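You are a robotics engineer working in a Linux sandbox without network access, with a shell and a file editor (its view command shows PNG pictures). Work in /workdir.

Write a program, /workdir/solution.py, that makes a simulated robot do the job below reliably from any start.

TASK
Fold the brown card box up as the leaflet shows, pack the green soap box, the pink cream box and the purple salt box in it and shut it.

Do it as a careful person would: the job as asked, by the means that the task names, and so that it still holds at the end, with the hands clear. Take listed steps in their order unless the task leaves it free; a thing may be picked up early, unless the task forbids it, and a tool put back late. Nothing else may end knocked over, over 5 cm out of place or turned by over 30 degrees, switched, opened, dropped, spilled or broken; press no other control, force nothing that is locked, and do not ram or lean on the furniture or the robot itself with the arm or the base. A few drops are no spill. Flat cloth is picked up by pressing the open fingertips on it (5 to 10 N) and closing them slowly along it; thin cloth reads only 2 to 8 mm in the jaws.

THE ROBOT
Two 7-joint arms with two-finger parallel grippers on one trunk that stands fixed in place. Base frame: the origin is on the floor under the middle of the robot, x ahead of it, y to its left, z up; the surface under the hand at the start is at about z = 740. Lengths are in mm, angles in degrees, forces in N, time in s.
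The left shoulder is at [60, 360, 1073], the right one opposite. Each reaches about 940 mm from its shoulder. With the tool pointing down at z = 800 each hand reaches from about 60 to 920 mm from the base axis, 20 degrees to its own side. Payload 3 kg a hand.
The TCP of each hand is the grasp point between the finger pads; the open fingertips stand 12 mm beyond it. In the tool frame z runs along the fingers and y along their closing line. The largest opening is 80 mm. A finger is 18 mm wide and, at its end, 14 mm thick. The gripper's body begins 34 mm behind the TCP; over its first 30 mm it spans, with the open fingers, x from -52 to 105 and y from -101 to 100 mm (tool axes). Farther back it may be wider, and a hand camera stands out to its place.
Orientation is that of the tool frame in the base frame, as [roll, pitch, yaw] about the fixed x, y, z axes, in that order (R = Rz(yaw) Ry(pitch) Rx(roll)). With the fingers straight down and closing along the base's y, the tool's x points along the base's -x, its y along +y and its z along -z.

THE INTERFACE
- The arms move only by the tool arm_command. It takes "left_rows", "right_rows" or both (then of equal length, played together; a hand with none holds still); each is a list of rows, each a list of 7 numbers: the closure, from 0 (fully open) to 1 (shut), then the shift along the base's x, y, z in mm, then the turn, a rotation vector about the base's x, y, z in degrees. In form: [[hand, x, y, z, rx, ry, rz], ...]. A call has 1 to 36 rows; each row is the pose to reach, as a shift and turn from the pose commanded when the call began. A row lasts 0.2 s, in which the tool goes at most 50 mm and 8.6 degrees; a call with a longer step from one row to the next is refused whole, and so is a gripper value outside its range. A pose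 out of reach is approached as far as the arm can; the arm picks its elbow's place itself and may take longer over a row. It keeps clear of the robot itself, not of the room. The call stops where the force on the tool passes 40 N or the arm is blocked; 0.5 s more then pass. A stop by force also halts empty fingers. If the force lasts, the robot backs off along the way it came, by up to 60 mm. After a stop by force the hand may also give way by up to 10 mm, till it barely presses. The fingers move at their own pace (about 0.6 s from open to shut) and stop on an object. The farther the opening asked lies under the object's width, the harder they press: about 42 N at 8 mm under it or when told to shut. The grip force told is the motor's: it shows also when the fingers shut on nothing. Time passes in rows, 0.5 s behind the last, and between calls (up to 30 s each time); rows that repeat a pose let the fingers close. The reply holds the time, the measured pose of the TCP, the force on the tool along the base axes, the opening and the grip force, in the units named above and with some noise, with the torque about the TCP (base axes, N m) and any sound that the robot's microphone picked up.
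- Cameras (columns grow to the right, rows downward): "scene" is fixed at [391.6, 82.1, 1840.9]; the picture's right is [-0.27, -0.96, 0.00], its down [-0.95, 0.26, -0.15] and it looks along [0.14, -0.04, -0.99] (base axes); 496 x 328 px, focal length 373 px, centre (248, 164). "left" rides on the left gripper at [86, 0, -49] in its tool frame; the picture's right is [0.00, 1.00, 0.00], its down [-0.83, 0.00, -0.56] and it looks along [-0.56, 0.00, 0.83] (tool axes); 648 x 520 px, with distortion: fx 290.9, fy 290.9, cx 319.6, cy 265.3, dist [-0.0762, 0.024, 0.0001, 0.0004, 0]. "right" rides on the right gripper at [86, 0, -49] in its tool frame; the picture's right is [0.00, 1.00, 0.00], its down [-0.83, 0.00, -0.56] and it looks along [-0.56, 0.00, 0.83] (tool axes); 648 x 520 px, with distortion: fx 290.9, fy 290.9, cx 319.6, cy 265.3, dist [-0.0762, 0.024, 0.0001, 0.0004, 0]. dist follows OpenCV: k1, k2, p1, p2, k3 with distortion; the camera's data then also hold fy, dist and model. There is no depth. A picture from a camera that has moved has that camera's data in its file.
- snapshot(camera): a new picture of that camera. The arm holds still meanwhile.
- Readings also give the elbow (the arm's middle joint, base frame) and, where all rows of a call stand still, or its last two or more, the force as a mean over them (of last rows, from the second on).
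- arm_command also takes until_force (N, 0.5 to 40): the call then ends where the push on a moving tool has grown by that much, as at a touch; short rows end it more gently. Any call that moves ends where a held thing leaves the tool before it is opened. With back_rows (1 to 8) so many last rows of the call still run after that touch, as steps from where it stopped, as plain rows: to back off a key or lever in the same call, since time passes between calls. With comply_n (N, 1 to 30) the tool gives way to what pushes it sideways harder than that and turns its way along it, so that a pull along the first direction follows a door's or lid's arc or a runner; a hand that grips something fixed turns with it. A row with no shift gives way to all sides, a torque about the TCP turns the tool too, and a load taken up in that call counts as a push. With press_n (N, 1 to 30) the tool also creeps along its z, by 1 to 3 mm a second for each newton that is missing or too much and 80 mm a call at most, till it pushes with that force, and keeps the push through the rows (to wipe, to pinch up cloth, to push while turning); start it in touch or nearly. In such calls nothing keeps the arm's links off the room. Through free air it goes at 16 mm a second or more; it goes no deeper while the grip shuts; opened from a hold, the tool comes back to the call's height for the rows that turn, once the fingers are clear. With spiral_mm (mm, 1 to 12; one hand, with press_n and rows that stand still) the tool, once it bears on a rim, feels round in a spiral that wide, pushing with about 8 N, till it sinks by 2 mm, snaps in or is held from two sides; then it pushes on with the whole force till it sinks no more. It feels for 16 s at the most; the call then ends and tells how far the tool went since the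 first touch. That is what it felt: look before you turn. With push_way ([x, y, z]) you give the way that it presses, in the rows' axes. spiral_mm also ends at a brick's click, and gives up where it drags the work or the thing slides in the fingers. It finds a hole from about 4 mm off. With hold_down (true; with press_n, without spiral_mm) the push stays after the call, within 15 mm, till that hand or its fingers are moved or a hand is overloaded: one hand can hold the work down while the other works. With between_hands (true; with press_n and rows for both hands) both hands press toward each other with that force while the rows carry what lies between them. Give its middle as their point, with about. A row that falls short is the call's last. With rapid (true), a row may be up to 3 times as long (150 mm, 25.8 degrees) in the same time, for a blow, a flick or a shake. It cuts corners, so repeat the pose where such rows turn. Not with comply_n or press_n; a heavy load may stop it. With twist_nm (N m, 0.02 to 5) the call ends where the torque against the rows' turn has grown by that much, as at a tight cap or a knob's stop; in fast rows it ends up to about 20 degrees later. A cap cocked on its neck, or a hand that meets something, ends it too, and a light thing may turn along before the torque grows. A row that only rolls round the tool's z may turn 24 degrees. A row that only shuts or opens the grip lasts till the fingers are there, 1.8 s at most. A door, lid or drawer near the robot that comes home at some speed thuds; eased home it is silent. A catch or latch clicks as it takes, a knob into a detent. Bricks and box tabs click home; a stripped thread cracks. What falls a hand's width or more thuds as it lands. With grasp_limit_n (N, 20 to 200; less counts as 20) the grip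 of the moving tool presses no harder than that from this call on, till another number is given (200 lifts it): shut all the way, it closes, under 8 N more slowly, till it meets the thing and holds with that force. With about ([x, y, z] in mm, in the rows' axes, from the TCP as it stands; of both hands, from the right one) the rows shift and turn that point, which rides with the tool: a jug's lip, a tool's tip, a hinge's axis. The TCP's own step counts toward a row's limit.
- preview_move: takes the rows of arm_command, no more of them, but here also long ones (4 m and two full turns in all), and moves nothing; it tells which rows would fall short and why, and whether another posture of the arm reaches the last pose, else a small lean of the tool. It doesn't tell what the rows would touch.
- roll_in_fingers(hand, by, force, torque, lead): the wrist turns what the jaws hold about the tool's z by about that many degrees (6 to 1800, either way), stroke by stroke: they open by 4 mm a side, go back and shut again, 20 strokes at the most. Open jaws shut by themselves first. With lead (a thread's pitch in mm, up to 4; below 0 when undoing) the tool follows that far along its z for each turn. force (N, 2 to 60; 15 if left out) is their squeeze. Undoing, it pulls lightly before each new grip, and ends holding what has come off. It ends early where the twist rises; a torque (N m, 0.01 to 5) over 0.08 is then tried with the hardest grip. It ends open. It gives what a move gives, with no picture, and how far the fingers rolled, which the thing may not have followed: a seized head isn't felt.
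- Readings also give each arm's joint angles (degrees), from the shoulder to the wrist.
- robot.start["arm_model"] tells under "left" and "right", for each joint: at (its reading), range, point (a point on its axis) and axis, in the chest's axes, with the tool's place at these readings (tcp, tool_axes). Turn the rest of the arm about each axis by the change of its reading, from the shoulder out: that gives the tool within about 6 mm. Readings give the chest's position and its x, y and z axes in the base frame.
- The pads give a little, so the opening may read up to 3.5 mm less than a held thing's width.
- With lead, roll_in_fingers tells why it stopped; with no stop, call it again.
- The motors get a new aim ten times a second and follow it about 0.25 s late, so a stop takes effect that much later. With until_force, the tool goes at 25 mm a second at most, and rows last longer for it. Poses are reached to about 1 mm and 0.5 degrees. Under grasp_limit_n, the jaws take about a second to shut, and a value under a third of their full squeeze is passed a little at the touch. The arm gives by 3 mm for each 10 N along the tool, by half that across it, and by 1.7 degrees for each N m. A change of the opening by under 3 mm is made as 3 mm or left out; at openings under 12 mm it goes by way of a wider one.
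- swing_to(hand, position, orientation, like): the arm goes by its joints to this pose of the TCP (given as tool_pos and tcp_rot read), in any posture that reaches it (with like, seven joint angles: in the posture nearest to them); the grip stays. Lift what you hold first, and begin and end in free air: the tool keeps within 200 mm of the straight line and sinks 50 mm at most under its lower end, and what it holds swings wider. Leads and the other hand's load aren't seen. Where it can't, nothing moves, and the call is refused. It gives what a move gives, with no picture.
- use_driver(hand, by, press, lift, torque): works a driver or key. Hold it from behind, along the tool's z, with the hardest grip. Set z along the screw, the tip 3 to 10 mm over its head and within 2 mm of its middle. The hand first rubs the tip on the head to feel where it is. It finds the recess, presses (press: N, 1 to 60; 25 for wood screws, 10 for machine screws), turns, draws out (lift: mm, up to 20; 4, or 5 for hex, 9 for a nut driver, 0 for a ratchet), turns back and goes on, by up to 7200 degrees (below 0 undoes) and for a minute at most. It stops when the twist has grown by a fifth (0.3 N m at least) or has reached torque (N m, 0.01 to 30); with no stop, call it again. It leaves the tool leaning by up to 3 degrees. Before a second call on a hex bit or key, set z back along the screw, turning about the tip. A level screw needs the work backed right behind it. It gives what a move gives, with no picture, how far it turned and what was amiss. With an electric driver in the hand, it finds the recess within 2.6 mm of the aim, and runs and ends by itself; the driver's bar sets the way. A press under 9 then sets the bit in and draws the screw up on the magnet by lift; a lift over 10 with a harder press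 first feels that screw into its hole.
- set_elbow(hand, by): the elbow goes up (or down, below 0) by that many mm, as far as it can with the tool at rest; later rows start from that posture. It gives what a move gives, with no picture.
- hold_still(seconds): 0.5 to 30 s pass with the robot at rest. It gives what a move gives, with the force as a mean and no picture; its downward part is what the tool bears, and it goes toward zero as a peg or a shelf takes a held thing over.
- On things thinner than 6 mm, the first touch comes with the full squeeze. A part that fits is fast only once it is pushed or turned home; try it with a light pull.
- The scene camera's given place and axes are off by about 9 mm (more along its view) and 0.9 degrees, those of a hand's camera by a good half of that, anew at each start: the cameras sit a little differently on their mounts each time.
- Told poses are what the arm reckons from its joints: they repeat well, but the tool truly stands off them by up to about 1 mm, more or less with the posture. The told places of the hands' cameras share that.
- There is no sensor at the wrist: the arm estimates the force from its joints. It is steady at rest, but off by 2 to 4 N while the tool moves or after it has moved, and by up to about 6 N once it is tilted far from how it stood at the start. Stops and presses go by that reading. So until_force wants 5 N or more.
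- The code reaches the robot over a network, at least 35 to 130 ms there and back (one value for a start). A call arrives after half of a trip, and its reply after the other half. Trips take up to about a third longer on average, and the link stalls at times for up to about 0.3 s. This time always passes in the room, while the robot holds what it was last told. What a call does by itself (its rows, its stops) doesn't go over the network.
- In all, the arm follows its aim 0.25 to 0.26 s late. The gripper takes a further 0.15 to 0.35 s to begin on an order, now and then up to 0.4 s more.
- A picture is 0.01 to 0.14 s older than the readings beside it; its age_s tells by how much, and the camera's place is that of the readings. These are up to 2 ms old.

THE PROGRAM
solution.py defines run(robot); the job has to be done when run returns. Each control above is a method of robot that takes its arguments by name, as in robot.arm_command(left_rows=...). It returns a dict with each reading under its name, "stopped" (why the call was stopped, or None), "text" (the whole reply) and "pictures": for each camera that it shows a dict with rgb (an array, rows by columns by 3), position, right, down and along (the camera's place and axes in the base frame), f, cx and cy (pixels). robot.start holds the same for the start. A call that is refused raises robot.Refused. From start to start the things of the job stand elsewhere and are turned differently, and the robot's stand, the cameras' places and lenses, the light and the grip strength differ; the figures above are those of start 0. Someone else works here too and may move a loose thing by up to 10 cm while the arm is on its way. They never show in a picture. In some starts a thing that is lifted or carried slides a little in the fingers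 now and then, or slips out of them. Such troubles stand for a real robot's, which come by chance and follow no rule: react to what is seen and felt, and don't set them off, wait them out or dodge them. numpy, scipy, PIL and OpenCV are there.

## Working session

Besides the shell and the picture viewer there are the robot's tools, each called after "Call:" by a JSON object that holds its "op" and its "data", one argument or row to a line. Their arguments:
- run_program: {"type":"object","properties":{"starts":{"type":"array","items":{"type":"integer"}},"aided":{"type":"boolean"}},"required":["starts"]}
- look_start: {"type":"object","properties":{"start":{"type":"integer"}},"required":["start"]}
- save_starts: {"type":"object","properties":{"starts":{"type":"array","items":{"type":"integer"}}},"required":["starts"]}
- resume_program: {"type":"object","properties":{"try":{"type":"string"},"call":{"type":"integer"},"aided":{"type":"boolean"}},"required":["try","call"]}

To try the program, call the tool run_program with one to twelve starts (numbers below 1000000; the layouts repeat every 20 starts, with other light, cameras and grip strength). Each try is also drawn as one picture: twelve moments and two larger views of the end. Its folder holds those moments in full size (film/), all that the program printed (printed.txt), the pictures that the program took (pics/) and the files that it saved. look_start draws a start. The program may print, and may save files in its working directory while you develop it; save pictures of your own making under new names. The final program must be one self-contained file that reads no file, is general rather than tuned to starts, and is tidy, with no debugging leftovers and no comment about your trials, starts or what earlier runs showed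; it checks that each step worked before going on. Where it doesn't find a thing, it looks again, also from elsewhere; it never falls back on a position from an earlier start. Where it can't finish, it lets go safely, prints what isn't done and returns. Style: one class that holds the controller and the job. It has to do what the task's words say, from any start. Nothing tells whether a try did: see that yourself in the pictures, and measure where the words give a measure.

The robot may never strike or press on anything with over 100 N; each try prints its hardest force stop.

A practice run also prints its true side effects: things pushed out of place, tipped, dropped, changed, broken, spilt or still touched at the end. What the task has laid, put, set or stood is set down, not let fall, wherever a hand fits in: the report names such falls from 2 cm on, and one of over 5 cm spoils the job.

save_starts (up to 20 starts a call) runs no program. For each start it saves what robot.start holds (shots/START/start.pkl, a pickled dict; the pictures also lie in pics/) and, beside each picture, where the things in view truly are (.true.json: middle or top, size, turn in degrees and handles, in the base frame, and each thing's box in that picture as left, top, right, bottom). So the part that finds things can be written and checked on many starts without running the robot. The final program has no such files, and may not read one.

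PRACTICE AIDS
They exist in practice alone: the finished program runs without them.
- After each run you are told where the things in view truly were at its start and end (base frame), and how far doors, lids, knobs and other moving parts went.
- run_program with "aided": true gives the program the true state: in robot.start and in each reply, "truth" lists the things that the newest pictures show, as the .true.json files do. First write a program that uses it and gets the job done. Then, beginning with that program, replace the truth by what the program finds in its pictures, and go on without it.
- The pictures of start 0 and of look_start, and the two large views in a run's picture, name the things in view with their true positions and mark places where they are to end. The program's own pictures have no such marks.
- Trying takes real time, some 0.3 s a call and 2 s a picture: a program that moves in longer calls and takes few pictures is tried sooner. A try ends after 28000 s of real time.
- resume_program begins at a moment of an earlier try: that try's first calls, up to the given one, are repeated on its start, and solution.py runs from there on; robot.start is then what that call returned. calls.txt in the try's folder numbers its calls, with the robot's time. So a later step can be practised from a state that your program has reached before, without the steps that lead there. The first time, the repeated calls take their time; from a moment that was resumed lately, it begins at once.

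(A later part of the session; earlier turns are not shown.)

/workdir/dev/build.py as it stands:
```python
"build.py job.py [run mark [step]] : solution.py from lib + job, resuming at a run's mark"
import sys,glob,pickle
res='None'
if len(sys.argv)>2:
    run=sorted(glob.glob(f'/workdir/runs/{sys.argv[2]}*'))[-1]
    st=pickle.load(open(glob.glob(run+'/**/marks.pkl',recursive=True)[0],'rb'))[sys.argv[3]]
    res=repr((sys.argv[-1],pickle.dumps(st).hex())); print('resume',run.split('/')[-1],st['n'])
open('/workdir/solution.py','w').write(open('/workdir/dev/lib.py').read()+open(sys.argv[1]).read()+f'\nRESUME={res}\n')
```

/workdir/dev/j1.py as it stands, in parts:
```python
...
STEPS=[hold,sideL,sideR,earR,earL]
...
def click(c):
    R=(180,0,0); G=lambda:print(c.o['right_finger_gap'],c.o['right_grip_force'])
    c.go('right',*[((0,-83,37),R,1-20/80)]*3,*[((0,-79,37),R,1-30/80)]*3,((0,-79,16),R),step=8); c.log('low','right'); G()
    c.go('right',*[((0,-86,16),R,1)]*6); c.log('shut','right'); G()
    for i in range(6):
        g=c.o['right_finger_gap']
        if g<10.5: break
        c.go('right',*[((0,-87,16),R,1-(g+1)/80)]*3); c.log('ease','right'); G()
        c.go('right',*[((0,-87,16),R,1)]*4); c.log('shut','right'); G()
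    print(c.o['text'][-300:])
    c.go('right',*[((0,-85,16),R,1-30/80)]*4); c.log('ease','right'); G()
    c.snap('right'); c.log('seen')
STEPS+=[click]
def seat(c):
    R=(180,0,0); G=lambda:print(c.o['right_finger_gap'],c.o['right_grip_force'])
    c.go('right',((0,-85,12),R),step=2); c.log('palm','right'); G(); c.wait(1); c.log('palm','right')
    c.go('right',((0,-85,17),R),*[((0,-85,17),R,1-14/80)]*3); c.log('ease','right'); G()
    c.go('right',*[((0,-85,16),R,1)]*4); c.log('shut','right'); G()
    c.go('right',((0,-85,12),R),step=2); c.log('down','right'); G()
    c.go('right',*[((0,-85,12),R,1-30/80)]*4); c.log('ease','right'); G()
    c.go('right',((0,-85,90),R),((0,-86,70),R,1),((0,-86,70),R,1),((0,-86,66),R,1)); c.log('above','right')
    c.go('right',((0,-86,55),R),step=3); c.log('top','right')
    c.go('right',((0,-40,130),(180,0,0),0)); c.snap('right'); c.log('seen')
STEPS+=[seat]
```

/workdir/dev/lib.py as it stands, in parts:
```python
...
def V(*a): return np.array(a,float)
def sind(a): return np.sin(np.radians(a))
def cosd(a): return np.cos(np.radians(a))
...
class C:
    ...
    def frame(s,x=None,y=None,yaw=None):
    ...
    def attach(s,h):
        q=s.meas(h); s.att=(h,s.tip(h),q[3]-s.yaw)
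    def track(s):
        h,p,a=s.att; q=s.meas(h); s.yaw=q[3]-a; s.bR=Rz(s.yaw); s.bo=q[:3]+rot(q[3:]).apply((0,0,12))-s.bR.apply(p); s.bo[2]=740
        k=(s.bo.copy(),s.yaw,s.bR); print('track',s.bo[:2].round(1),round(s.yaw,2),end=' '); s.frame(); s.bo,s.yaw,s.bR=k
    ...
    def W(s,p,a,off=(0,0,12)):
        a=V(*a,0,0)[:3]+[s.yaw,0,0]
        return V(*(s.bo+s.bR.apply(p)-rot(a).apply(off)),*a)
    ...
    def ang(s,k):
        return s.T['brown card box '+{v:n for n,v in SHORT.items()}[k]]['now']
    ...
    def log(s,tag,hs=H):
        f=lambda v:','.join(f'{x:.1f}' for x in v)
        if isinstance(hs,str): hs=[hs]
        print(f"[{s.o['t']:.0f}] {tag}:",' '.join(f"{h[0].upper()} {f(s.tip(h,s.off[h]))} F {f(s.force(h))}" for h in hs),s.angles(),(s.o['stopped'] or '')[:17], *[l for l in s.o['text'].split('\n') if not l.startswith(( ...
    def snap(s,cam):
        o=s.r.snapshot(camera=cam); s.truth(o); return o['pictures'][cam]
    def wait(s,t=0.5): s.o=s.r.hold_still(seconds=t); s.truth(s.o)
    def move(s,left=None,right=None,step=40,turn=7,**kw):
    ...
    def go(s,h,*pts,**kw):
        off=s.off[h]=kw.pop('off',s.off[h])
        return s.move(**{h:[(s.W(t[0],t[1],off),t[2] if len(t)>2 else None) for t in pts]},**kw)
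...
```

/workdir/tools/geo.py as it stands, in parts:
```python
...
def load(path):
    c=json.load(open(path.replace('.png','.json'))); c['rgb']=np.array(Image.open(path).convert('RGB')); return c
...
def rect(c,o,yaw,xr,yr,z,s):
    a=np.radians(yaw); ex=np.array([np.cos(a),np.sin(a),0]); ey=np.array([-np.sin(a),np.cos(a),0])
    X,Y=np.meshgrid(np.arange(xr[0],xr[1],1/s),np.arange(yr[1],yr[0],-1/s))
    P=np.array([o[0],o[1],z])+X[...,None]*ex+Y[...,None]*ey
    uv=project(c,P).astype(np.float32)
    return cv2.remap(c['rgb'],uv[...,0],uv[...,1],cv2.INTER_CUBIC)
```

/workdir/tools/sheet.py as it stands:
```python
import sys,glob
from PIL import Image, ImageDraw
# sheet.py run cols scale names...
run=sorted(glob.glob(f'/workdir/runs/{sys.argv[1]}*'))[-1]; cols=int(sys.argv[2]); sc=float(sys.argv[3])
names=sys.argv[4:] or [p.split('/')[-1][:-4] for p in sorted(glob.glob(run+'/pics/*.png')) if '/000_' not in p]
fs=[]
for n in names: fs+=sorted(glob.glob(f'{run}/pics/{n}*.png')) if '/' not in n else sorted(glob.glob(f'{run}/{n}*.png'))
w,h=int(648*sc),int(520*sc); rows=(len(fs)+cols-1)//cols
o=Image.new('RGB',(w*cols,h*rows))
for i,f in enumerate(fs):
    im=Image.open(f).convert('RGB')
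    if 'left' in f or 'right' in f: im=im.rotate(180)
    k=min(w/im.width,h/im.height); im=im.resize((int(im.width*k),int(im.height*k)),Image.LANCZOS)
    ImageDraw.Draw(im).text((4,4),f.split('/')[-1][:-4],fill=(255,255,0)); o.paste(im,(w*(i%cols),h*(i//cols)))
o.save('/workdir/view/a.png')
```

Call:
{"op": "resume_program", "data": {
  "try": "031_start8",
  "call": 67,
  "aided": true
}}

```text
start 8: the program ran to its end; ended at 131 s after 10 calls; force stops 0; side effects: none; picture: runs/032_start8/film.png
truly, at the start (base frame, mm): brown card box middle [519.0, 142.0, 741.0], turned 1.0 degrees; green soap box middle [564.0, -214.0, 751.0], turned -152.0 degrees; brown card box inside top [519.0, 144.0, 743.0], turned 1.0 degrees; pink cream box middle [545.0, -302.0, 751.0], turned -11.0 degrees; purple salt box middle [765.0, -258.0, 751.0], turned -108.0 degrees; brown card box back wall middle [517.0, 263.0, 741.0], turned to -0.0 degrees (shut 90.0, open 0.0); brown card box right side middle [635.0, 144.0, 741.0], turned to -0.0 degrees (shut 90.0, open 0.0); brown card box right back ear middle [632.0, 262.0, 741.0], turned to 0.0 degrees (shut 90.0, open 0.0); brown card box left side middle [403.0, 140.0, 741.0], turned to -0.0 degrees (shut 90.0, open 0.0); brown card box front wall middle [521.0, 22.0, 741.0], turned to -0.0 degrees (shut 90.0, open 0.0); brown card box left back ear middle [401.0, 258.0, 741.0], turned to 0.0 degrees (shut 90.0, open 0.0); brown card box right front ear middle [636.0, 27.0, 741.0], turned to -0.0 degrees (shut 90.0, open 0.0); brown card box inner wall middle [522.0, -43.0, 741.0], turned to -0.0 degrees (shut 90.0, open 0.0); brown card box wall top middle [521.0, -11.0, 741.0], turned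 to -0.0 degrees (shut 90.0, open 0.0); brown card box left front ear middle [405.0, 23.0, 741.0], turned to -0.0 degrees (shut 90.0, open 0.0); brown card box lid middle [515.0, 379.0, 741.0], turned to 0.0 degrees (shut 90.0, open 0.0)
truly, at the end (base frame, mm): brown card box middle [525.0, 146.0, 742.0], turned 2.0 degrees; green soap box middle [564.0, -214.0, 751.0], turned -152.0 degrees; brown card box inside top [525.0, 148.0, 743.0], turned 2.0 degrees; pink cream box middle [545.0, -302.0, 751.0], turned -11.0 degrees; purple salt box middle [765.0, -258.0, 751.0], turned -108.0 degrees; brown card box wall top middle [528.0, 58.0, 801.0], turned to 69.7 degrees (shut 90.0, open 0.0); brown card box inner wall middle [528.0, 62.0, 773.0], turned to 108.6 degrees (shut 90.0, open 0.0); brown card box front wall middle [528.0, 54.0, 771.0], turned to 89.8 degrees (shut 90.0, open 0.0); brown card box lid middle [516.0, 382.0, 741.0], turned to 0.0 degrees (shut 90.0, open 0.0); brown card box left front ear middle [470.0, 56.0, 771.0], turned to 89.6 degrees (shut 90.0, open 0.0); brown card box back wall middle [520.0, 267.0, 742.0], turned to -0.0 degrees (shut 90.0, open 0.0); brown card box right side middle [612.0, 149.0, 771.0], turned to 88.3 degrees (shut 90.0, open 0.0); brown card box left side middle [437.0, 143.0, 771.0], turned to 88.3 degrees (shut 90.0, open 0.0); brown card box right back ear middle [616.0, 266.0, 770.0], turned to -15.5 degrees (shut 90.0, open 0.0); brown card box left back ear middle [419.0, 256.0, 770.0], turned to -29.2 degrees (shut 90.0, open 0.0); brown card box left lid wing middle [411.0, 382.0, 742.0], turned to 0.1 degrees (shut 90.0, open 0.0)
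truly, parts that move: brown card box back wall turns from 90 (shut) to 0 (open) degrees: -0 at the start, -0.4 to 0.1 on the way, -0 at the end; brown card box right side turns from 90 (shut) to 0 (open) degrees: -0 at the start, -0 to 90 on the way, 88.3 at the end; brown card box right back ear turns from 90 (shut) to 0 (open) degrees: 0 at the start, -15.6 to 0 on the way, -15.5 at the end; brown card box left side turns from 90 (shut) to 0 (open) degrees: -0 at the start, -0 to 90 on the way, 88.3 at the end; brown card box front wall turns from 90 (shut) to 0 (open) degrees: -0 at the start, -0 to 90 on the way, 89.8 at the end; brown card box left back ear turns from 90 (shut) to 0 (open) degrees: 0 at the start, -29.3 to 0 on the way, -29.2 at the end; brown card box right front ear turns from 90 (shut) to 0 (open) degrees: -0 at the start, -0 to -0 on the way, -0 at the end; brown card box inner wall turns from 90 (shut) to 0 (open) degrees: -0 at the start, -0 to 110.2 on the way, 108.6 at the end
--- seat (call 67)
[119] palm: R 0.8,-84.9,16.6 F -2.5,-1.8,11.0  
30.0 0.0
[121] palm: R 0.9,-84.7,16.6 F -2.8,-2.2,11.3  
[123] ease: R 0.8,-84.9,16.9 F 0.1,0.3,0.6  box=525,144,741 y2 t0 
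14.1 0.1
[124] shut: R 0.8,-84.8,16.9 F 1.1,1.3,1.6  LS=88 IW=110 box=524,145,742 y2 t0 
9.2 23.8
[125] down: R 0.6,-84.5,17.0 F -2.9,-1.5,10.8  box=525,146,742 y2 t0 
9.2 23.0
[127] ease: R 0.4,-84.7,17.0 F 0.2,0.9,0.6  IW=109 box=524,145,742 y2 t0 
30.0 0.1
[129] above: R 0.7,-85.6,65.5 F 0.4,0.2,0.4  
[130] top: R 1.2,-84.8,62.9 F -5.0,-3.1,17.4  box=525,146,741 y2 t0 
[131] seen: L -2.3,199.3,112.6 F 0.5,-0.1,1.2 R 0.2,-40.3,129.4 F 0.6,0.7,-0.7  box=525,146,742 y2 t0 
--- end (call 77)
```

```bash
cd /workdir && python3 - <<'E'
import pickle,json,glob
m=pickle.load(open('runs/032_start8/marks.pkl','rb'))['end']
for k in ('brown card box','brown card box front wall','brown card box wall top','brown card box inner wall','brown card box left front ear','brown card box left side'):
    print({a:b for a,b in m['T'][k].items() if a not in('box',)})
m=pickle.load(open('runs/027_start8/marks.pkl','rb'))['sideL']
for k in ('brown card box','brown card box front wall','brown card box wall top','brown card box inner wall'):
    print({a:b for a,b in m['T'][k].items() if a not in('box',)})
E
python3 tools/sheet.py 032 1 2.0 $(ls runs/032_start8/pics | grep png | tail -1 | sed 's/.png//')
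```

```text
{'name': 'brown card box', 'centre': [525.0, 146.0, 742.0], 'size': [173.0, 183.0, 3.0], 'yaw': 2.0, 'tilt': 0, 'foot_top_z': [740.0, 743.0]}
{'name': 'brown card box front wall', 'centre': [528.0, 54.0, 771.0], 'moves': 'turns', 'axis': [-1.0, -0.04, 0.0], 'pivot': [528.0, 54.0, 741.0], 'now': 89.8, 'shut_open': [90.0, 0.0]}
{'name': 'brown card box wall top', 'centre': [528.0, 58.0, 801.0], 'moves': 'turns', 'axis': [-1.0, -0.04, 0.0], 'pivot': [528.0, 54.0, 800.0], 'now': 69.7, 'shut_open': [90.0, 0.0]}
{'name': 'brown card box inner wall', 'centre': [528.0, 62.0, 773.0], 'handles': [[528.0, 62.0, 753.0]], 'moves': 'turns', 'axis': [-1.0, -0.04, 0.0], 'pivot': [528.0, 61.0, 802.0], 'now': 108.6, 'shut_open': [90.0, 0.0]}
{'name': 'brown card box left front ear', 'centre': [470.0, 56.0, 771.0], 'handles': [[493.0, 56.0, 761.0]], 'moves': 'turns', 'axis': [-0.03, 0.0, 1.0], 'pivot': [441.0, 55.0, 771.0], 'now': 89.6, 'shut_open': [90.0, 0.0]}
{'name': 'brown card box left side', 'centre': [437.0, 143.0, 771.0], 'moves': 'turns', 'axis': [-0.04, 1.0, 0.0], 'pivot': [438.0, 143.0, 742.0], 'now': 88.3, 'shut_open': [90.0, 0.0]}
{'name': 'brown card box', 'centre': [519.0, 142.0, 741.0], 'size': [173.0, 183.0, 3.0], 'yaw': 1.0, 'tilt': 0, 'foot_top_z': [740.0, 743.0]}
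{'name': 'brown card box front wall', 'centre': [521.0, 21.0, 742.0], 'moves': 'turns', 'axis': [-1.0, -0.02, 0.0], 'pivot': [521.0, 51.0, 741.0], 'now': -0.0, 'shut_open': [90.0, 0.0]}
{'name': 'brown card box wall top', 'centre': [522.0, -11.0, 742.0], 'moves': 'turns', 'axis': [-1.0, -0.02, 0.0], 'pivot': [521.0, -7.0, 742.0], 'now': -0.0, 'shut_open': [90.0, 0.0]}
{'name': 'brown card box inner wall', 'centre': [522.0, -43.0, 742.0], 'handles': [[522.0, -63.0, 742.0]], 'moves': 'turns', 'axis': [-1.0, -0.02, 0.0], 'pivot': [522.0, -14.0, 742.0], 'now': -0.0, 'shut_open': [90.0, 0.0]}
```

View /workdir/view/a.png

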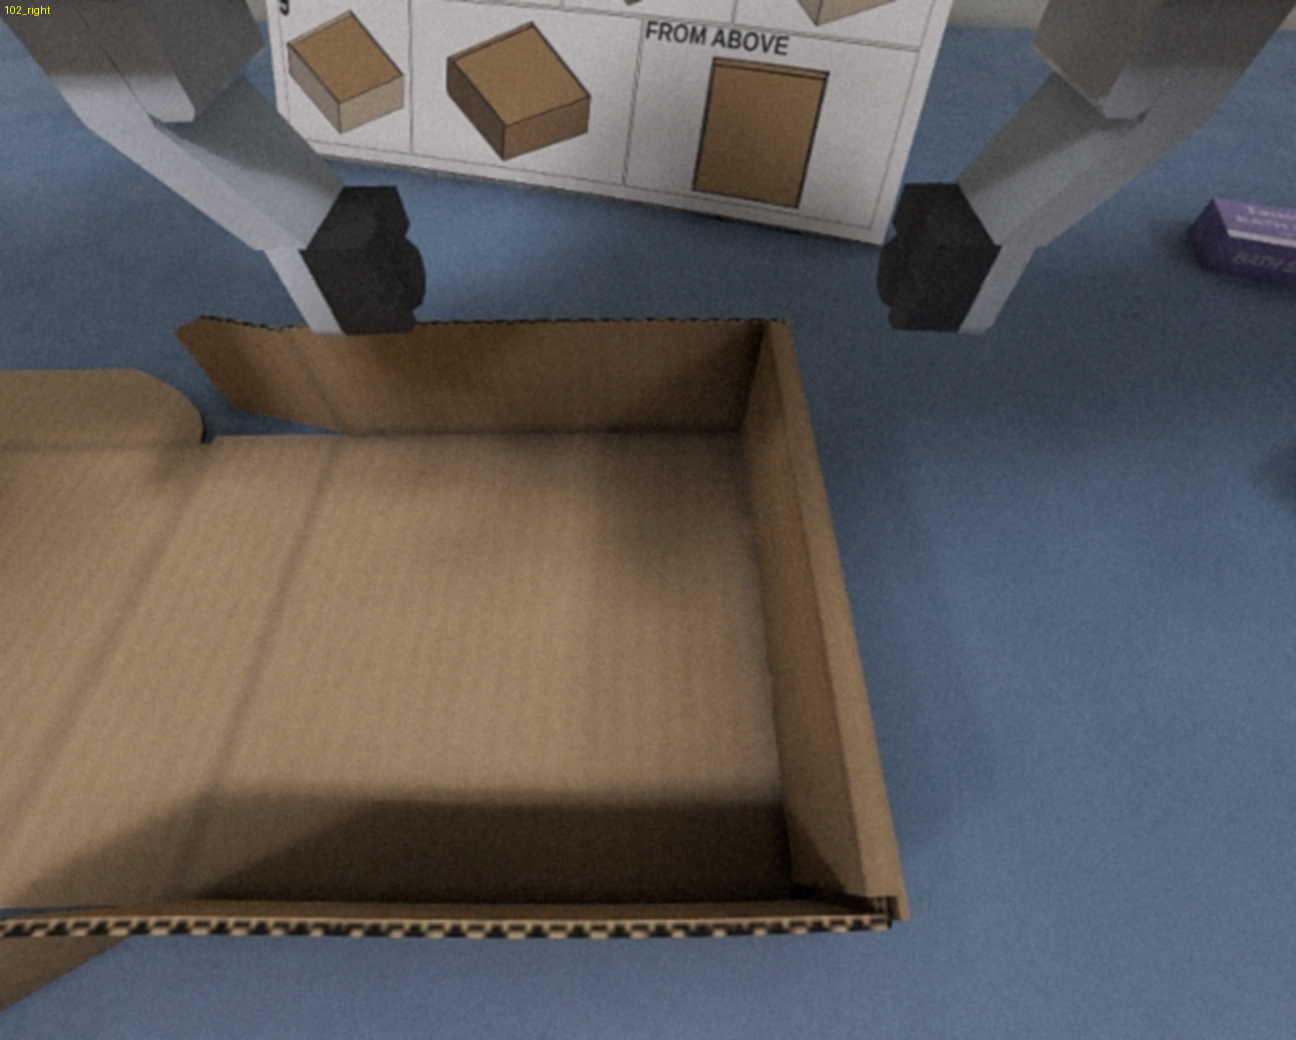

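```bash
cd /workdir && python3 - <<'E'
s=open('dev/j1.py').read()
s=s.replace("    print(c.o['text'][-300:])\n","    print([k for k in c.o if not k.startswith(('left','right'))])\n")
s=s.replace("STEPS+=[seat]\n","")
open('dev/j1.py','w').write(s)
E
python3 dev/build.py dev/j1.py 028 end click
```

```text
resume 028_start8 57
```

Call:
{"op": "resume_program", "data": {
  "try": "028_start8",
  "call": 57,
  "aided": true
}}

```text
start 8: the program ran to its end; ended at 118 s after 10 calls; force stops 0; side effects: post box roll is still touched; picture: runs/033_start8/film.png
truly, at the start (base frame, mm): brown card box middle [519.0, 142.0, 741.0], turned 1.0 degrees; green soap box middle [564.0, -214.0, 751.0], turned -152.0 degrees; brown card box inside top [519.0, 144.0, 743.0], turned 1.0 degrees; pink cream box middle [545.0, -302.0, 751.0], turned -11.0 degrees; purple salt box middle [765.0, -258.0, 751.0], turned -108.0 degrees; brown card box back wall middle [517.0, 263.0, 741.0], turned to -0.0 degrees (shut 90.0, open 0.0); brown card box right side middle [635.0, 144.0, 741.0], turned to -0.0 degrees (shut 90.0, open 0.0); brown card box right back ear middle [632.0, 262.0, 741.0], turned to 0.0 degrees (shut 90.0, open 0.0); brown card box left side middle [403.0, 140.0, 741.0], turned to -0.0 degrees (shut 90.0, open 0.0); brown card box front wall middle [521.0, 22.0, 741.0], turned to -0.0 degrees (shut 90.0, open 0.0); brown card box left back ear middle [401.0, 258.0, 741.0], turned to 0.0 degrees (shut 90.0, open 0.0); brown card box right front ear middle [636.0, 27.0, 741.0], turned to -0.0 degrees (shut 90.0, open 0.0); brown card box inner wall middle [522.0, -43.0, 741.0], turned to -0.0 degrees (shut 90.0, open 0.0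); brown card box wall top middle [521.0, -11.0, 741.0], turned to -0.0 degrees (shut 90.0, open 0.0); brown card box left front ear middle [405.0, 23.0, 741.0], turned to -0.0 degrees (shut 90.0, open 0.0); brown card box lid middle [515.0, 379.0, 741.0], turned to 0.0 degrees (shut 90.0, open 0.0)
truly, at the end (base frame, mm): brown card box middle [524.0, 144.0, 741.0], turned 2.0 degrees; green soap box middle [564.0, -214.0, 751.0], turned -152.0 degrees; brown card box inside top [524.0, 146.0, 743.0], turned 2.0 degrees; pink cream box middle [545.0, -302.0, 751.0], turned -11.0 degrees; purple salt box middle [765.0, -258.0, 751.0], turned -108.0 degrees; brown card box front wall middle [528.0, 52.0, 771.0], turned to 89.7 degrees (shut 90.0, open 0.0); brown card box inner wall middle [527.0, 60.0, 773.0], turned to 106.9 degrees (shut 90.0, open 0.0); brown card box wall top middle [527.0, 56.0, 801.0], turned to 70.0 degrees (shut 90.0, open 0.0); brown card box left front ear middle [470.0, 54.0, 771.0], turned to 89.6 degrees (shut 90.0, open 0.0); brown card box right side middle [612.0, 147.0, 771.0], turned to 88.4 degrees (shut 90.0, open 0.0); brown card box left side middle [438.0, 141.0, 771.0], turned to 89.8 degrees (shut 90.0, open 0.0); brown card box lid middle [516.0, 380.0, 741.0], turned to -0.0 degrees (shut 90.0, open 0.0); brown card box back wall middle [520.0, 265.0, 741.0], turned to 0.0 degrees (shut 90.0, open 0.0); brown card box right back ear middle [615.0, 264.0, 770.0], turned to -15.5 degrees (shut 90.0, open 0.0); brown card box left back ear middle [419.0, 254.0, 770.0], turned to -29.3 degrees (shut 90.0, open 0.0); brown card box right lid wing middle [621.0, 387.0, 742.0], turned to 0.1 degrees (shut 90.0, open 0.0)
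truly, parts that move: brown card box back wall turns from 90 (shut) to 0 (open) degrees: -0 at the start, -0.1 to 0.1 on the way, 0 at the end; brown card box right side turns from 90 (shut) to 0 (open) degrees: -0 at the start, -0 to 90 on the way, 88.4 at the end; brown card box right back ear turns from 90 (shut) to 0 (open) degrees: 0 at the start, -15.6 to 0 on the way, -15.5 at the end; brown card box left side turns from 90 (shut) to 0 (open) degrees: -0 at the start, -0 to 90 on the way, 89.8 at the end; brown card box front wall turns from 90 (shut) to 0 (open) degrees: -0 at the start, -0 to 90 on the way, 89.7 at the end; brown card box left back ear turns from 90 (shut) to 0 (open) degrees: 0 at the start, -29.3 to 0 on the way, -29.3 at the end; brown card box right front ear turns from 90 (shut) to 0 (open) degrees: -0 at the start, -0 to -0 on the way, -0 at the end; brown card box inner wall turns from 90 (shut) to 0 (open) degrees: -0 at the start, -0 to 109.8 on the way, 106.9 at the end
--- click (call 57)
[104] low: R 0.7,-79.2,16.7 F -0.5,0.3,3.9  IW=59 box=524,141,741 y2 t0 
30.3 1.3
[106] shut: R 0.7,-85.8,17.0 F -1.3,-0.7,2.4  RS=89 WT=84 IW=82 box=524,139,742 y2 t0 
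20.0 20.1
[108] ease: R -0.1,-87.5,15.9 F -0.1,0.5,0.0  WT=87 IW=77 box=524,137,742 y2 t0 
22.2 5.2
[110] shut: R -0.2,-86.1,16.4 F 0.5,-0.0,1.7  WT=79 IW=90 box=524,140,742 y2 t0 
17.8 21.4
[112] ease: R -0.2,-86.4,15.9 F 1.2,0.8,0.7  WT=83 IW=83 box=524,138,742 y2 t0 
20.4 6.2
[114] shut: R 0.6,-86.7,16.7 F 2.1,0.7,2.6  FW=90 WT=71 IW=103 box=524,141,741 y2 t0 
13.3 22.7
[115] ease: R 0.8,-86.6,16.8 F 1.4,1.2,2.4  IW=104 box=525,142,741 y2 t0 
14.4 0.1
[117] shut: R 0.8,-86.8,16.8 F 0.6,0.1,1.4  WT=70 IW=110 box=525,143,742 y2 t0 
9.2 24.1
['stopped', 'text', 't', 'chest position', 'chest axes', 'truth', 'pictures']
[118] ease: R 0.4,-85.2,17.2 F 0.5,-0.3,3.0  IW=107 box=524,144,741 y2 t0 
30.0 0.0
[118] seen: L -2.2,199.4,112.3 F 0.5,-0.2,1.3 R 0.4,-85.2,17.2 F 0.5,-0.3,3.0  
--- end (call 67)
```

```bash
cd /workdir && cat tools/geo.py | head -60; ls runs/02[2-7]*/pics/*_right.png | head -20
```

```text
import numpy as np, json, cv2
from PIL import Image
def load(path):
    c=json.load(open(path.replace('.png','.json'))); c['rgb']=np.array(Image.open(path).convert('RGB')); return c
def project(c,P):
    P=np.asarray(P,float)-np.array(c['position'])
    z=P@np.array(c['along']); x=P@np.array(c['right'])/z; y=P@np.array(c['down'])/z
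    if 'dist' in c:
        k1,k2,p1,p2,k3=c['dist']; r=x*x+y*y; k=1+k1*r+k2*r*r+k3*r**3
        x,y=x*k+2*p1*x*y+p2*(r+2*x*x), y*k+p1*(r+2*y*y)+2*p2*x*y
    return np.stack([c['f']*x+c['cx'],c.get('fy',c['f'])*y+c['cy']],-1)
def rect(c,o,yaw,xr,yr,z,s):
    a=np.radians(yaw); ex=np.array([np.cos(a),np.sin(a),0]); ey=np.array([-np.sin(a),np.cos(a),0])
    X,Y=np.meshgrid(np.arange(xr[0],xr[1],1/s),np.arange(yr[1],yr[0],-1/s))
    P=np.array([o[0],o[1],z])+X[...,None]*ex+Y[...,None]*ey
    uv=project(c,P).astype(np.float32)
    return cv2.remap(c['rgb'],uv[...,0],uv[...,1],cv2.INTER_CUBIC)
runs/022_start8/pics/006_right.png
runs/022_start8/pics/050_right.png
runs/023_start8/pics/078_right.png
runs/026_start8/pics/006_right.png
runs/026_start8/pics/044_right.png
runs/027_start8/pics/006_right.png
```

```bash
cd /workdir && python3 - <<'E'
import sys; sys.path.insert(0,'tools')
from geo import *
c=load('runs/027_start8/pics/006_right.png')
s=8
im=rect(c,(519,142.4),1.1,(-100,10),(-225,-70),743,s)
im=np.clip(im.astype(float)*1.5,0,255).astype(np.uint8)
im=np.ascontiguousarray(im)
for y in range(-220,-70,10):
    r=int((-70-y)*s); cv2.line(im,(0,r),(25,r),(255,255,0),1); cv2.putText(im,str(y),(28,r+4),0,0.5,(255,255,0),1)
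Image.fromarray(im).save('view/a.png'); print(im.shape)
E
```

```text
(1240, 880, 3)
```

View /workdir/view/a.png

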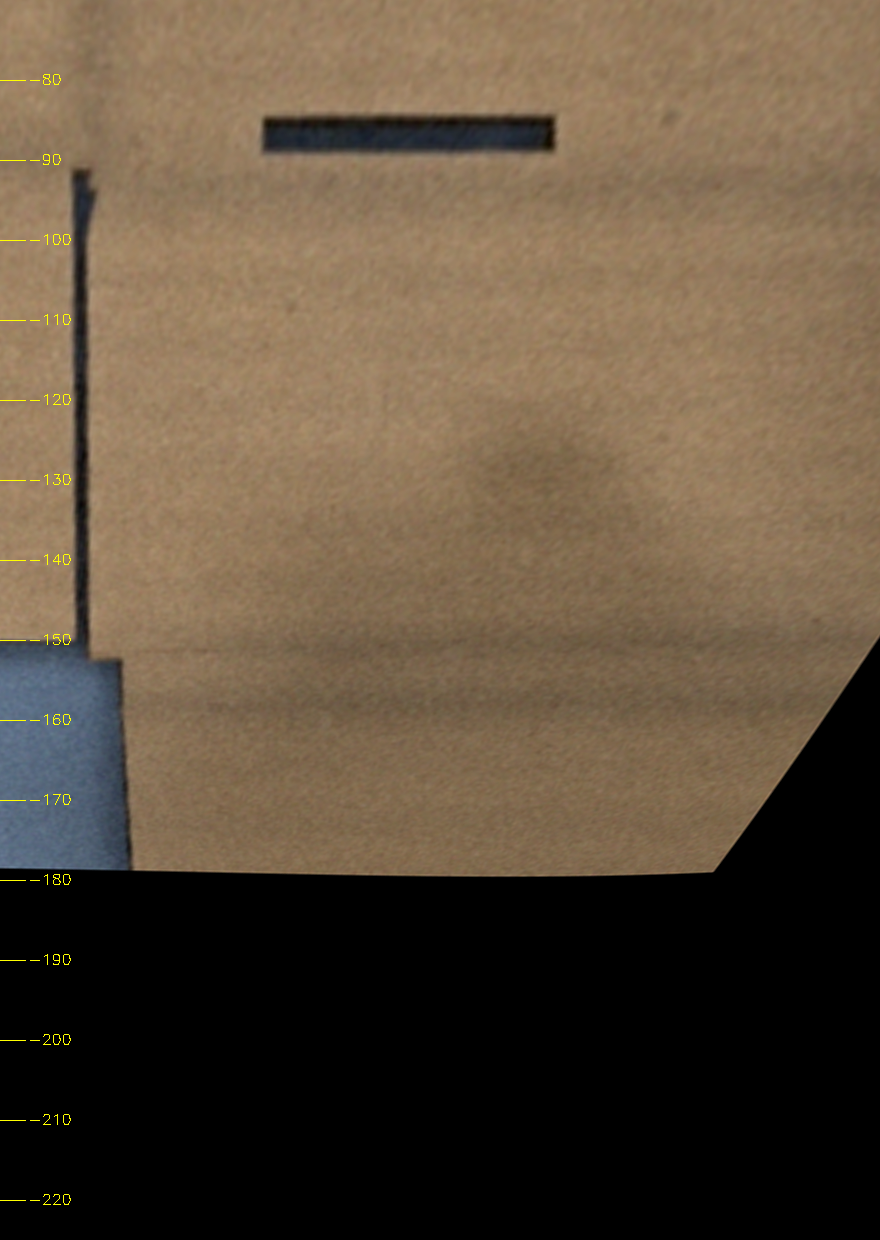

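```bash
cd /workdir && python3 - <<'E'
s=open('dev/lib.py').read()
s=s.replace("if not l.startswith(('t:','left','right','chest','stopped'))])","if not l.replace('left','right').startswith(('t:','chest','stopped','right_tool','right_tcp','right_ft','right_mean','right_wrist','right_finger_gap','right_grip_f','right_joint','right_elbow','right joints'))])")
open('dev/lib.py','w').write(s)
s=open('dev/j1.py').read()
a=s.index('def seat(c):')
s=s[:a]+'''def seat(c):
    R=(180,0,0); G=lambda:print(c.o['right_finger_gap'],c.o['right_grip_force'],[c.ang(k) for k in ('FW','WT','IW')])
    for g in (11,10,9,7):
        c.go('right',*[((0,-85,17),R,1-15/80)]*2,*[((0,-85,17),R,1-g/80)]*5); c.log('pinch','right'); G()
        c.go('right',((0,-85,9),R),((0,-85,9),R),step=4); c.log('palm','right'); G()
    c.go('right',((0,-85,17),R),*[((0,-85,17),R,1-15/80)]*3);G()
    for i in range(2):
        c.go('right',*[((0,-85,16),R,1)]*6,grasp_limit_n=200); c.log('shut','right'); G()
        c.go('right',*[((0,-85,17),R,1-12.5/80)]*3);G()
    c.go('right',*[((0,-85,17),R,1-30/80)]*3,((0,-85,90),R),((0,-86,70),R,1),((0,-86,70),R,1),((0,-86,66),R,1)); c.log('above','right')
    c.go('right',((0,-86,48),R),step=3); c.log('top','right'); G()
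STEPS+=[seat]
'''
open('dev/j1.py','w').write(s)
E
python3 dev/build.py dev/j1.py 031 end seat
```

```text
resume 031_start8 67
```

Call:
{"op": "resume_program", "data": {
  "try": "031_start8",
  "call": 67,
  "aided": true
}}

```text
start 8: the program ran to its end; ended at 145 s after 15 calls; force stops 0; side effects: post box roll is still touched; picture: runs/034_start8/film.png
truly, at the start (base frame, mm): brown card box middle [519.0, 142.0, 741.0], turned 1.0 degrees; green soap box middle [564.0, -214.0, 751.0], turned -152.0 degrees; brown card box inside top [519.0, 144.0, 743.0], turned 1.0 degrees; pink cream box middle [545.0, -302.0, 751.0], turned -11.0 degrees; purple salt box middle [765.0, -258.0, 751.0], turned -108.0 degrees; brown card box back wall middle [517.0, 263.0, 741.0], turned to -0.0 degrees (shut 90.0, open 0.0); brown card box right side middle [635.0, 144.0, 741.0], turned to -0.0 degrees (shut 90.0, open 0.0); brown card box right back ear middle [632.0, 262.0, 741.0], turned to 0.0 degrees (shut 90.0, open 0.0); brown card box left side middle [403.0, 140.0, 741.0], turned to -0.0 degrees (shut 90.0, open 0.0); brown card box front wall middle [521.0, 22.0, 741.0], turned to -0.0 degrees (shut 90.0, open 0.0); brown card box left back ear middle [401.0, 258.0, 741.0], turned to 0.0 degrees (shut 90.0, open 0.0); brown card box right front ear middle [636.0, 27.0, 741.0], turned to -0.0 degrees (shut 90.0, open 0.0); brown card box inner wall middle [522.0, -43.0, 741.0], turned to -0.0 degrees (shut 90.0, open 0.0); brown card box wall top middle [521.0, -11.0, 741.0], turned to -0.0 degrees (shut 90.0, open 0.0); brown card box left front ear middle [405.0, 23.0, 741.0], turned to -0.0 degrees (shut 90.0, open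 0.0); brown card box lid middle [515.0, 379.0, 741.0], turned to 0.0 degrees (shut 90.0, open 0.0)
truly, at the end (base frame, mm): brown card box middle [527.0, 145.0, 741.0], turned 2.0 degrees; green soap box middle [564.0, -214.0, 751.0], turned -152.0 degrees; brown card box inside top [527.0, 147.0, 743.0], turned 2.0 degrees; pink cream box middle [545.0, -302.0, 751.0], turned -11.0 degrees; purple salt box middle [765.0, -258.0, 751.0], turned -108.0 degrees; brown card box wall top middle [530.0, 58.0, 800.0], turned to 86.4 degrees (shut 90.0, open 0.0); brown card box inner wall middle [530.0, 61.0, 771.0], turned to 92.8 degrees (shut 90.0, open 0.0); brown card box front wall middle [530.0, 54.0, 771.0], turned to 90.5 degrees (shut 90.0, open 0.0); brown card box left front ear middle [473.0, 55.0, 771.0], turned to 90.1 degrees (shut 90.0, open 0.0); brown card box lid middle [517.0, 382.0, 742.0], turned to -0.0 degrees (shut 90.0, open 0.0); brown card box left side middle [440.0, 142.0, 771.0], turned to 89.7 degrees (shut 90.0, open 0.0); brown card box right side middle [614.0, 149.0, 771.0], turned to 89.0 degrees (shut 90.0, open 0.0); brown card box back wall middle [522.0, 266.0, 741.0], turned to 0.0 degrees (shut 90.0, open 0.0); brown card box right back ear middle [617.0, 266.0, 770.0], turned to -15.5 degrees (shut 90.0, open 0.0); brown card box left back ear middle [421.0, 255.0, 770.0], turned to -29.3 degrees (shut 90.0, open 0.0); brown card box left lid wing middle [412.0, 381.0, 742.0], turned to 0.1 degrees (shut 90.0, open 0.0)
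truly, parts that move: brown card box back wall turns from 90 (shut) to 0 (open) degrees: -0 at the start, -0.2 to -0 on the way, 0 at the end; brown card box right side turns from 90 (shut) to 0 (open) degrees: -0 at the start, -0 to 89 on the way, 89 at the end; brown card box right back ear turns from 90 (shut) to 0 (open) degrees: 0 at the start, -15.5 to 0 on the way, -15.5 at the end; brown card box left side turns from 90 (shut) to 0 (open) degrees: -0 at the start, -0 to 89.8 on the way, 89.7 at the end; brown card box front wall turns from 90 (shut) to 0 (open) degrees: -0 at the start, -0 to 90.5 on the way, 90.5 at the end; brown card box left back ear turns from 90 (shut) to 0 (open) degrees: 0 at the start, -29.3 to 0 on the way, -29.3 at the end; brown card box right front ear turns from 90 (shut) to 0 (open) degrees: -0 at the start, -0 to -0 on the way, -0 at the end; brown card box inner wall turns from 90 (shut) to 0 (open) degrees: -0 at the start, -0 to 108.4 on the way, 92.8 at the end
--- seat (call 67)
[120] pinch: R 0.2,-85.3,17.2 F -0.3,0.6,0.4  
11.8 2.4 [89.7, 69.7, 107.1]
[122] palm: R 1.5,-84.4,16.7 F -3.9,-4.9,15.7  box=525,144,741 y2 t0 
11.8 2.7 [89.7, 69.9, 106.9]
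[124] pinch: R 0.6,-84.5,17.1 F -0.2,-0.1,0.3  
11.5 4.3 [89.7, 69.7, 107.1]
[125] palm: R 1.5,-84.0,16.7 F -2.5,-3.8,15.7  box=526,145,741 y2 t0 
11.8 4.9 [89.7, 69.8, 107.0]
[128] pinch: R 0.7,-85.2,17.2 F 0.0,0.5,-0.3  IW=108 box=526,144,742 y2 t0 
10.7 8.1 [89.8, 69.6, 108.3]
[129] palm: R 1.3,-84.5,16.8 F -3.4,-3.8,16.1  box=526,145,741 y2 t0 
10.7 8.1 [89.8, 69.6, 108.3]
[131] pinch: R 0.3,-84.6,17.1 F -0.7,0.4,0.7  WT=72 box=526,146,742 y2 t0 
9.2 10.6 [89.9, 71.7, 108.4]
[132] palm: R 0.9,-83.9,15.9 F -5.5,-2.2,15.7  WT=80 IW=100 box=527,146,742 y2 t0  heard: click, click
9.2 10.7 [89.7, 80.2, 100.2]
15.5 0.0 [89.6, 79.9, 99.3]
[136] shut: R 0.4,-85.2,16.0 F -0.2,0.3,0.8  box=526,145,742 y2 t0 
9.2 23.8 [89.7, 80.6, 99.7]
12.2 0.0 [89.6, 80.3, 98.9]
[139] shut: R 0.4,-85.1,17.1 F 0.4,0.1,3.3  
9.2 23.6 [89.7, 81.0, 99.4]
12.2 0.1 [89.6, 80.6, 98.6]
[143] above: R -0.0,-85.6,65.2 F -0.3,0.7,1.0  IW=99 
[144] top: R 0.6,-83.8,61.2 F -8.1,-2.9,25.8  FW=90 WT=86 IW=93 box=527,145,741 y2 t0 
0.0 17.6 [90.5, 86.4, 92.9]
--- end (call 82)
```

```bash
cd /workdir
cat tools/clear.py; cat tools/layouts.py | head -40
```

```text
"offline clearance model: hands as point clouds / boxes, card as panels"
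import numpy as np, cv2
from scipy.spatial import cKDTree
from scipy.spatial.transform import Rotation as Rot
def rot(a): return Rot.from_euler('xyz',[a[2]+180,a[1],a[0]],degrees=True)
def boxpts(x,y,z,d=3.0,x2=None,y2=None):
    P=[]
    n=lambda r:np.linspace(r[0],r[1],max(2,int(abs(r[1]-r[0])/d)+1))
    zs=n(z)
    for i,zz in enumerate(zs):
        t=i/(len(zs)-1); xr=np.array(x)*(1-t)+np.array(x2 or x)*t; yr=np.array(y)*(1-t)+np.array(y2 or y)*t
        X,Y=np.meshgrid(n(xr),n(yr)); m=np.ones(X.shape,bool)
        if 0<i<len(zs)-1: m[1:-1,1:-1]=False
        P.append(np.stack([X[m],Y[m],np.full(m.sum(),zz)],1))
    return np.vstack(P)
def hand(gap):
    g=gap/2; D={}
    for n,s in (('+',1),('-',-1)):
        D['tip'+n]=boxpts((-9,9),(s*g,s*(g+14)),(12,-5),2)
        D['fin'+n]=boxpts((-9,9),(s*(g+2),s*(g+14)),(-5,-34),3,(-10.5,10.5),(s*(g+2),s*(g+26)))
    D['palm']=np.vstack([boxpts((-14,14),(-101,101),(-34,-60),3,(-31,31)),boxpts((-31,31),(-101,101),(-60,-100),4)])
    D['block']=boxpts((-52,-30),(-16,16),(-48,-92),4)
    D['cam']=np.vstack([boxpts((70,105),(-21,21),(-48,-92),4),boxpts((25,90),(-13,13),(-88,-102),4)])
    D['wrist']=boxpts((-45,45),(-45,45),(-100,-260),6)
    return D
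def place(p,a,gap,off=(0,0,12)):
    R=rot(a); t=np.array(p,float)-R.apply(off)
    return {k:R.apply(v)+t for k,v in hand(gap).items()}
def mirror(P): return [(-x,y) for x,y in P[::-1]]
RS=[(86.5,-88),(145,-88),(145,88),(86.5,88)]
RBE=[(88,88),(144,88),(144,127),(134,147),(88,147)]
RFE=[(x,-y) for x,y in RBE[::-1]]
RW=[(81.7,156),(105,168),(122,186),(133,212),(133,300),(81.7,318)]
PAN={'base':(None,None,None,[(-86.5,-91.5),(86.5,-91.5),(86.5,91.5),(-86.5,91.5)]),
'RS':('base',(86.5,0),(0,-1),RS),'LS':('base',(-86.5,0),(0,1),mirror(RS)),
'RBE':('RS',(0,88),(1,0),RBE),'LBE':('LS',(0,88),(1,0),mirror(RBE)),
'RFE':('RS',(0,-88),(-1,0),RFE),'LFE':('LS',(0,-88),(-1,0),mirror(RFE)),
'FW':('base',(0,-91.5),(-1,0),[(-86.5,-149.5),(86.5,-149.5),(86.5,-91.5),(-86.5,-91.5)]),
'WT':('FW',(0,-149.5),(-1,0),[(-85,-156.3),(85,-156.3),(85,-149.5),(-85,-149.5)]),
'IW':('WT',(0,-156.3),(-1,0),[(-83,-213.5),(83,-213.5),(85,-156.3),(-85,-156.3)]),
'BW':('base',(0,91.5),(1,0),[(-86.5,91.5),(86.5,91.5),(86.5,149.7),(-86.5,149.7)]),
'LID':('BW',(0,149.7),(1,0),[(-82,149.7),(82,149.7),(82,323),(-82,323)]),
'RW':('LID',(81.7,0),(0,-1),RW),'LW':('LID',(-81.7,0),(0,1),mirror(RW)),
'FL':('LID',(0,323),(1,0),[(-77,323),(77,323),(67,371),(-67,371)])}
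def tf(n,A):
    par,p,ax,_=PAN[n]
    if par is None: return np.eye(3),np.zeros(3)
    R0,t0=tf(par,A); R=Rot.from_rotvec(np.array([*ax,0])*A.get(n,0),degrees=True).as_matrix(); p=np.array([*p,1.5])
    return R0@R,R0@(p-R@p)+t0
def card(A):
    D={}
    for n,(_,_,_,poly) in PAN.items():
        P=np.array(poly,np.float32); lo,hi=P.min(0),P.max(0)
        G=[(x,y) for x in np.linspace(lo[0],hi[0],int((hi-lo)[0]/3)+2) for y in np.linspace(lo[1],hi[1],int((hi-lo)[1]/3)+2) if cv2.pointPolygonTest(P,(float(x),float(y)),True)>-0.01]
        R,t=tf(n,A); D[n]=np.c_[G,np.full(len(G),1.5)]@R.T+t
    return D
def dist(A,B,sub=0,lim=25,skip=()):
    out=[]
    for a,P in A.items():
        T=cKDTree(P)
        for b,Q in B.items():
            d=T.query(Q,distance_upper_bound=lim+5)[0].min()-sub
            if d<lim and a not in skip: out.append((round(d),a,b))
    return ' '.join(f'{a}/{b}={d}' for d,a,b in sorted(out)[:5])
def check(tag,L,R,A):
    C=card(A); s=f'{tag}: '
    for n,h in (('L',L),('R',R)):
        if h: s+=f'| {n}: '+dist(h,C,1.5,10)+' zmin '+str(round(min(v[:,2].min() for k,v in h.items() if k[:3] not in('tip','fin'))))+' '
    if L and R: s+='| LR: '+dist(L,R,0,45)
    print(s)
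def draw(items,name='/workdir/view/a.png'):
    ims=[]
    for L,R,A in items:
        row=[]
        for ax in ((1,0),(1,2),(0,2)):
            im=np.full((330,480,3),255,np.uint8)
            for D,col in ((card(A),(60,110,170)),(L,(200,120,0)),(R,(0,0,220))):
                for P in (D or {}).values():
                    u=(240+(P[:,ax[0]]-(40 if ax[0]==1 else 0))*0.7).astype(int); v=((165 if ax[1]==0 else 300)-P[:,ax[1]]*0.7).astype(int); m=(u>=0)&(u<480)&(v>=0)&(v<330); im[v[m],u[m]]=col
            row.append(im)
        ims.append(np.hstack(row))
    cv2.imwrite(name,np.vstack(ims))
import json, numpy as np, cv2
from PIL import Image
OUT=np.array([(-145,-147),(-88,-147),(-85,-156),(-83,-216),(83,-216),(85,-156),(88,-147),(145,-147),(145,147),(82,150),(133,212),(133,300),(82,320),(67,371),(-67,371),(-82,320),(-133,300),(-133,212),(-82,150),(-145,147)],float)
def things(s):
    T={}
    for c in ['scene','left','right']:
        for t in json.load(open(f'/workdir/shots/{s}/pics/000_{c}.true.json'))['things']: T[t['name']]=t
    return T
def pose(P,c,yaw):
    a=np.radians(yaw); return P@np.array([[np.cos(a),np.sin(a)],[-np.sin(a),np.cos(a)]])+c[:2]
def rectp(t): return pose(np.array([(-1,-1),(1,-1),(1,1),(-1,1)])*np.array(t['size'][:2])/2,np.array(t['centre']),t['yaw'])
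if __name__=='__main__':
    ims=[]
    for s in range(20):
        T=things(s); k=0.32
        im=np.full((270,390,3),255,np.uint8)
        px=lambda P:np.stack([(700-P[:,1])*k,(1080-P[:,0])*k],1).round().astype(np.int32)
        for x in range(300,1100,100): cv2.polylines(im,[px(np.array([(x,700),(x,-520)]))],0,(225,225,225))
        for y in range(-500,700,100): cv2.polylines(im,[px(np.array([(200,y),(1100,y)]))],0,(225,225,225) if y else (150,150,150))
        b=T['brown card box']; cv2.fillPoly(im,[px(pose(OUT,np.array(b['centre']),b['yaw']))],(190,150,100))
        cv2.polylines(im,[px(pose(OUT,np.array((520,60)),0))],1,(0,0,255))
        for n,col in (('green soap box',(0,180,0)),('pink cream box',(255,120,160)),('purple salt box',(130,0,200)),('leaflet',(90,90,90))):
            if n in T: cv2.fillPoly(im,[px(rectp(T[n]))],col)
        cv2.putText(im,str(s),(5,20),0,0.6,(0,0,0),2); ims.append(im)
        print(s,b['centre'][:2],b['yaw'],[ (n,T[n]['centre'][:2]) for n in T if 'brown' not in n])
    Image.fromarray(np.vstack([np.hstack(ims[i:i+4]) for i in range(0,20,4)])).save('/workdir/view/a.png')
```

```bash
cd /workdir && python3 - <<'E'
from PIL import Image
im=Image.open('runs/034_start8/film/11_145s.png') if 0 else None
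import glob
f=sorted(glob.glob('runs/028_start8/film/*'))
print(f)
a=Image.open(f[-1]); print(a.size); a.resize((a.width*2,a.height*2),Image.LANCZOS).save('view/a.png')
E
```

```text
['runs/028_start8/film/00_0s.png', 'runs/028_start8/film/01_11s.png', 'runs/028_start8/film/02_18s.png', 'runs/028_start8/film/03_29s.png', 'runs/028_start8/film/04_44s.png', 'runs/028_start8/film/05_50s.png', 'runs/028_start8/film/06_61s.png', 'runs/028_start8/film/07_67s.png', 'runs/028_start8/film/08_72s.png', 'runs/028_start8/film/09_84s.png', 'runs/028_start8/film/10_91s.png', 'runs/028_start8/film/11_102s.png']
(640, 400)
```

```bash
cd /workdir && cat > dev/j2.py <<'E'
def G(c,h='right'): return f"gap {c.o[h+'_finger_gap']} {c.o[h+'_grip_force']}N"
RP=(180,0,0)
def seat(c):
    for g in (7,6,8,5):
        c.go('right',*[((0,-86,17),RP,1-15/80)]*2,*[((0,-86,17),RP,1-g/80)]*5,((0,-86,8),RP),((0,-86,8),RP),step=4.5); c.log('seat '+G(c),'right')
        if 'click' in c.o['text']: break
    c.go('right',*[((0,-86,8),RP,1-15/80)]*3,((0,-86,3),RP),((0,-86,3),RP),step=3); c.log('home '+G(c),'right')
    c.go('right',((0,-86,15),RP),*[((0,-86,15),RP,1)]*4); c.log('grip '+G(c),'right')
    c.snap('right'); c.snap('left'); c.frame(); c.attach('right')
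def carry(c,x,y,yaw,z=0):
    h,p,a=c.att; c.frame(x,y,yaw); c.go('right',(p+[0,0,z],(a,0,0)),off=(0,0,12),step=20,turn=4)
def shift(c):
    carry(c,500,115,0,1); c.log('moved')
    carry(c,500,115,0,-7); c.log('pressed')
def bear(c,s):
    c.track()
    R=(90,12,20*s); g=1-30/80; z=26
    c.go('left',((s*126,128,110),R,g),((s*126,128,z),R),off=(0,-s*29,12),step=30)
    c.go('left',*[((s*(88-46*sind(b)),97+46*cosd(b),z),R) for b in (-30,-10,10,30,50,65,80)]); c.log('in')
    R=(90,20,0)
    c.go('left',((s*98,99,z+2),R),((s*98,89,z+3),R),((s*89,84,z+4),R),((s*88,50,z+5),R),off=(0,s*15,12),step=20); c.log('along')
    c.wait(2.5)
    c.go('left',((s*88.5,88,z+4),R),((s*93,104,z+8),R),((s*98,115,110),R),step=25); c.log('out')
def bearL(c): bear(c,-1)
def bearR(c): bear(c,1)
def tipped(c,a,z):
    h,p,hd=c.att; e=V(0,-93,0)
    return c.W(e+Rot.from_euler('x',a,degrees=True).apply(p-e)+[0,0,z],(hd,0,-a))
PE=(0,-101,-95)
def back(c):
    c.track()
    c.go('left',((0,420,190),(180,0,15),1),off=PE)
    c.move(right=[tipped(c,0,3),tipped(c,10,12),tipped(c,28,20)],step=15,turn=4); c.snap('scene'); c.log('tipped')
    c.go('left',((0,400,142),(180,0,15)),((0,280,142),(180,0,15)),step=25); c.log('under')
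    c.move(right=[tipped(c,10,12),tipped(c,0,2),tipped(c,0,-5)],left=[c.W((0,255,140),(180,0,15),PE)],step=15,turn=4); c.snap('scene'); c.log('down')
    c.go('left',((0,200,135),(180,0,15)),((0,140,122),(180,0,8)),step=15); c.log('push')
    c.go('left',((0,100,115),(180,0,0)),((0,95,115),(180,0,0)),step=12); c.snap('scene'); c.log('push')
    c.wait(4)
    c.go('left',((0,140,122),(180,0,8)),((0,220,137),(180,0,15)),((0,330,145),(180,0,15)),((0,330,330),(180,0,0)),step=30); c.snap('scene'); c.snap('left'); c.log('back')
def turn(c):
    carry(c,490,110,-35,1); c.log('turned')
    h,p,a=c.att; c.go('right',*[(p,(a,0,0),0.6)]*3,(p+[0,0,110],(a,0,0))); c.snap('right'); c.snap('scene'); c.log('free'); c.frame()
def pack1(c,name,X,Y,hd,z0):
    t=c.T[name]; w=min(t['size'][:2]); yaw=t['yaw']+(0 if t['size'][0]>t['size'][1] else 90)
    want=hd+c.yaw; a=yaw+180*round((min(max(want,190),300)-yaw)/180)
    q=lambda z:V(*t['centre'][:2],740+z+12,a,0,0)
    c.move(right=[(q(120),1-(w+26)/80),q(30),q(z0)],step=35)
    c.move(right=[(q(z0),1)]*6,grasp_limit_n=20); c.log('grip '+G(c),'right')
    c.move(right=[q(z0+15),q(110)],step=25); c.log('lift '+G(c),'right')
    R=(hd,0,0); c.go('right',((X,Y,110),R),((X,Y,z0+12),R),off=(0,0,12),step=30); c.log('over '+G(c),'right')
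    c.go('right',((X,Y,z0+2),R),step=4); c.log('down '+G(c),'right')
    c.go('right',*[((X,Y,z0+2),R,1-(w+5)/80)]*4,((X,Y,35),R),((X,Y,120),R),step=25,grasp_limit_n=200); c.snap('right'); c.log('off '+G(c),'right')
    t=c.T[name]; print(name,c.bR.inv().apply(t['centre']-c.bo).round(1),t['yaw']-c.yaw); c.frame()
def pack(c):
    pack1(c,'green soap box',-33,25,270,12); pack1(c,'pink cream box',0,-41,180,13.5); pack1(c,'purple salt box',34,25,270,12)
STEPS=[seat,shift,bearL,bearR,back,turn,pack]
E
python3 dev/build.py dev/j2.py 031 end seat
```

```text
resume 031_start8 67
```

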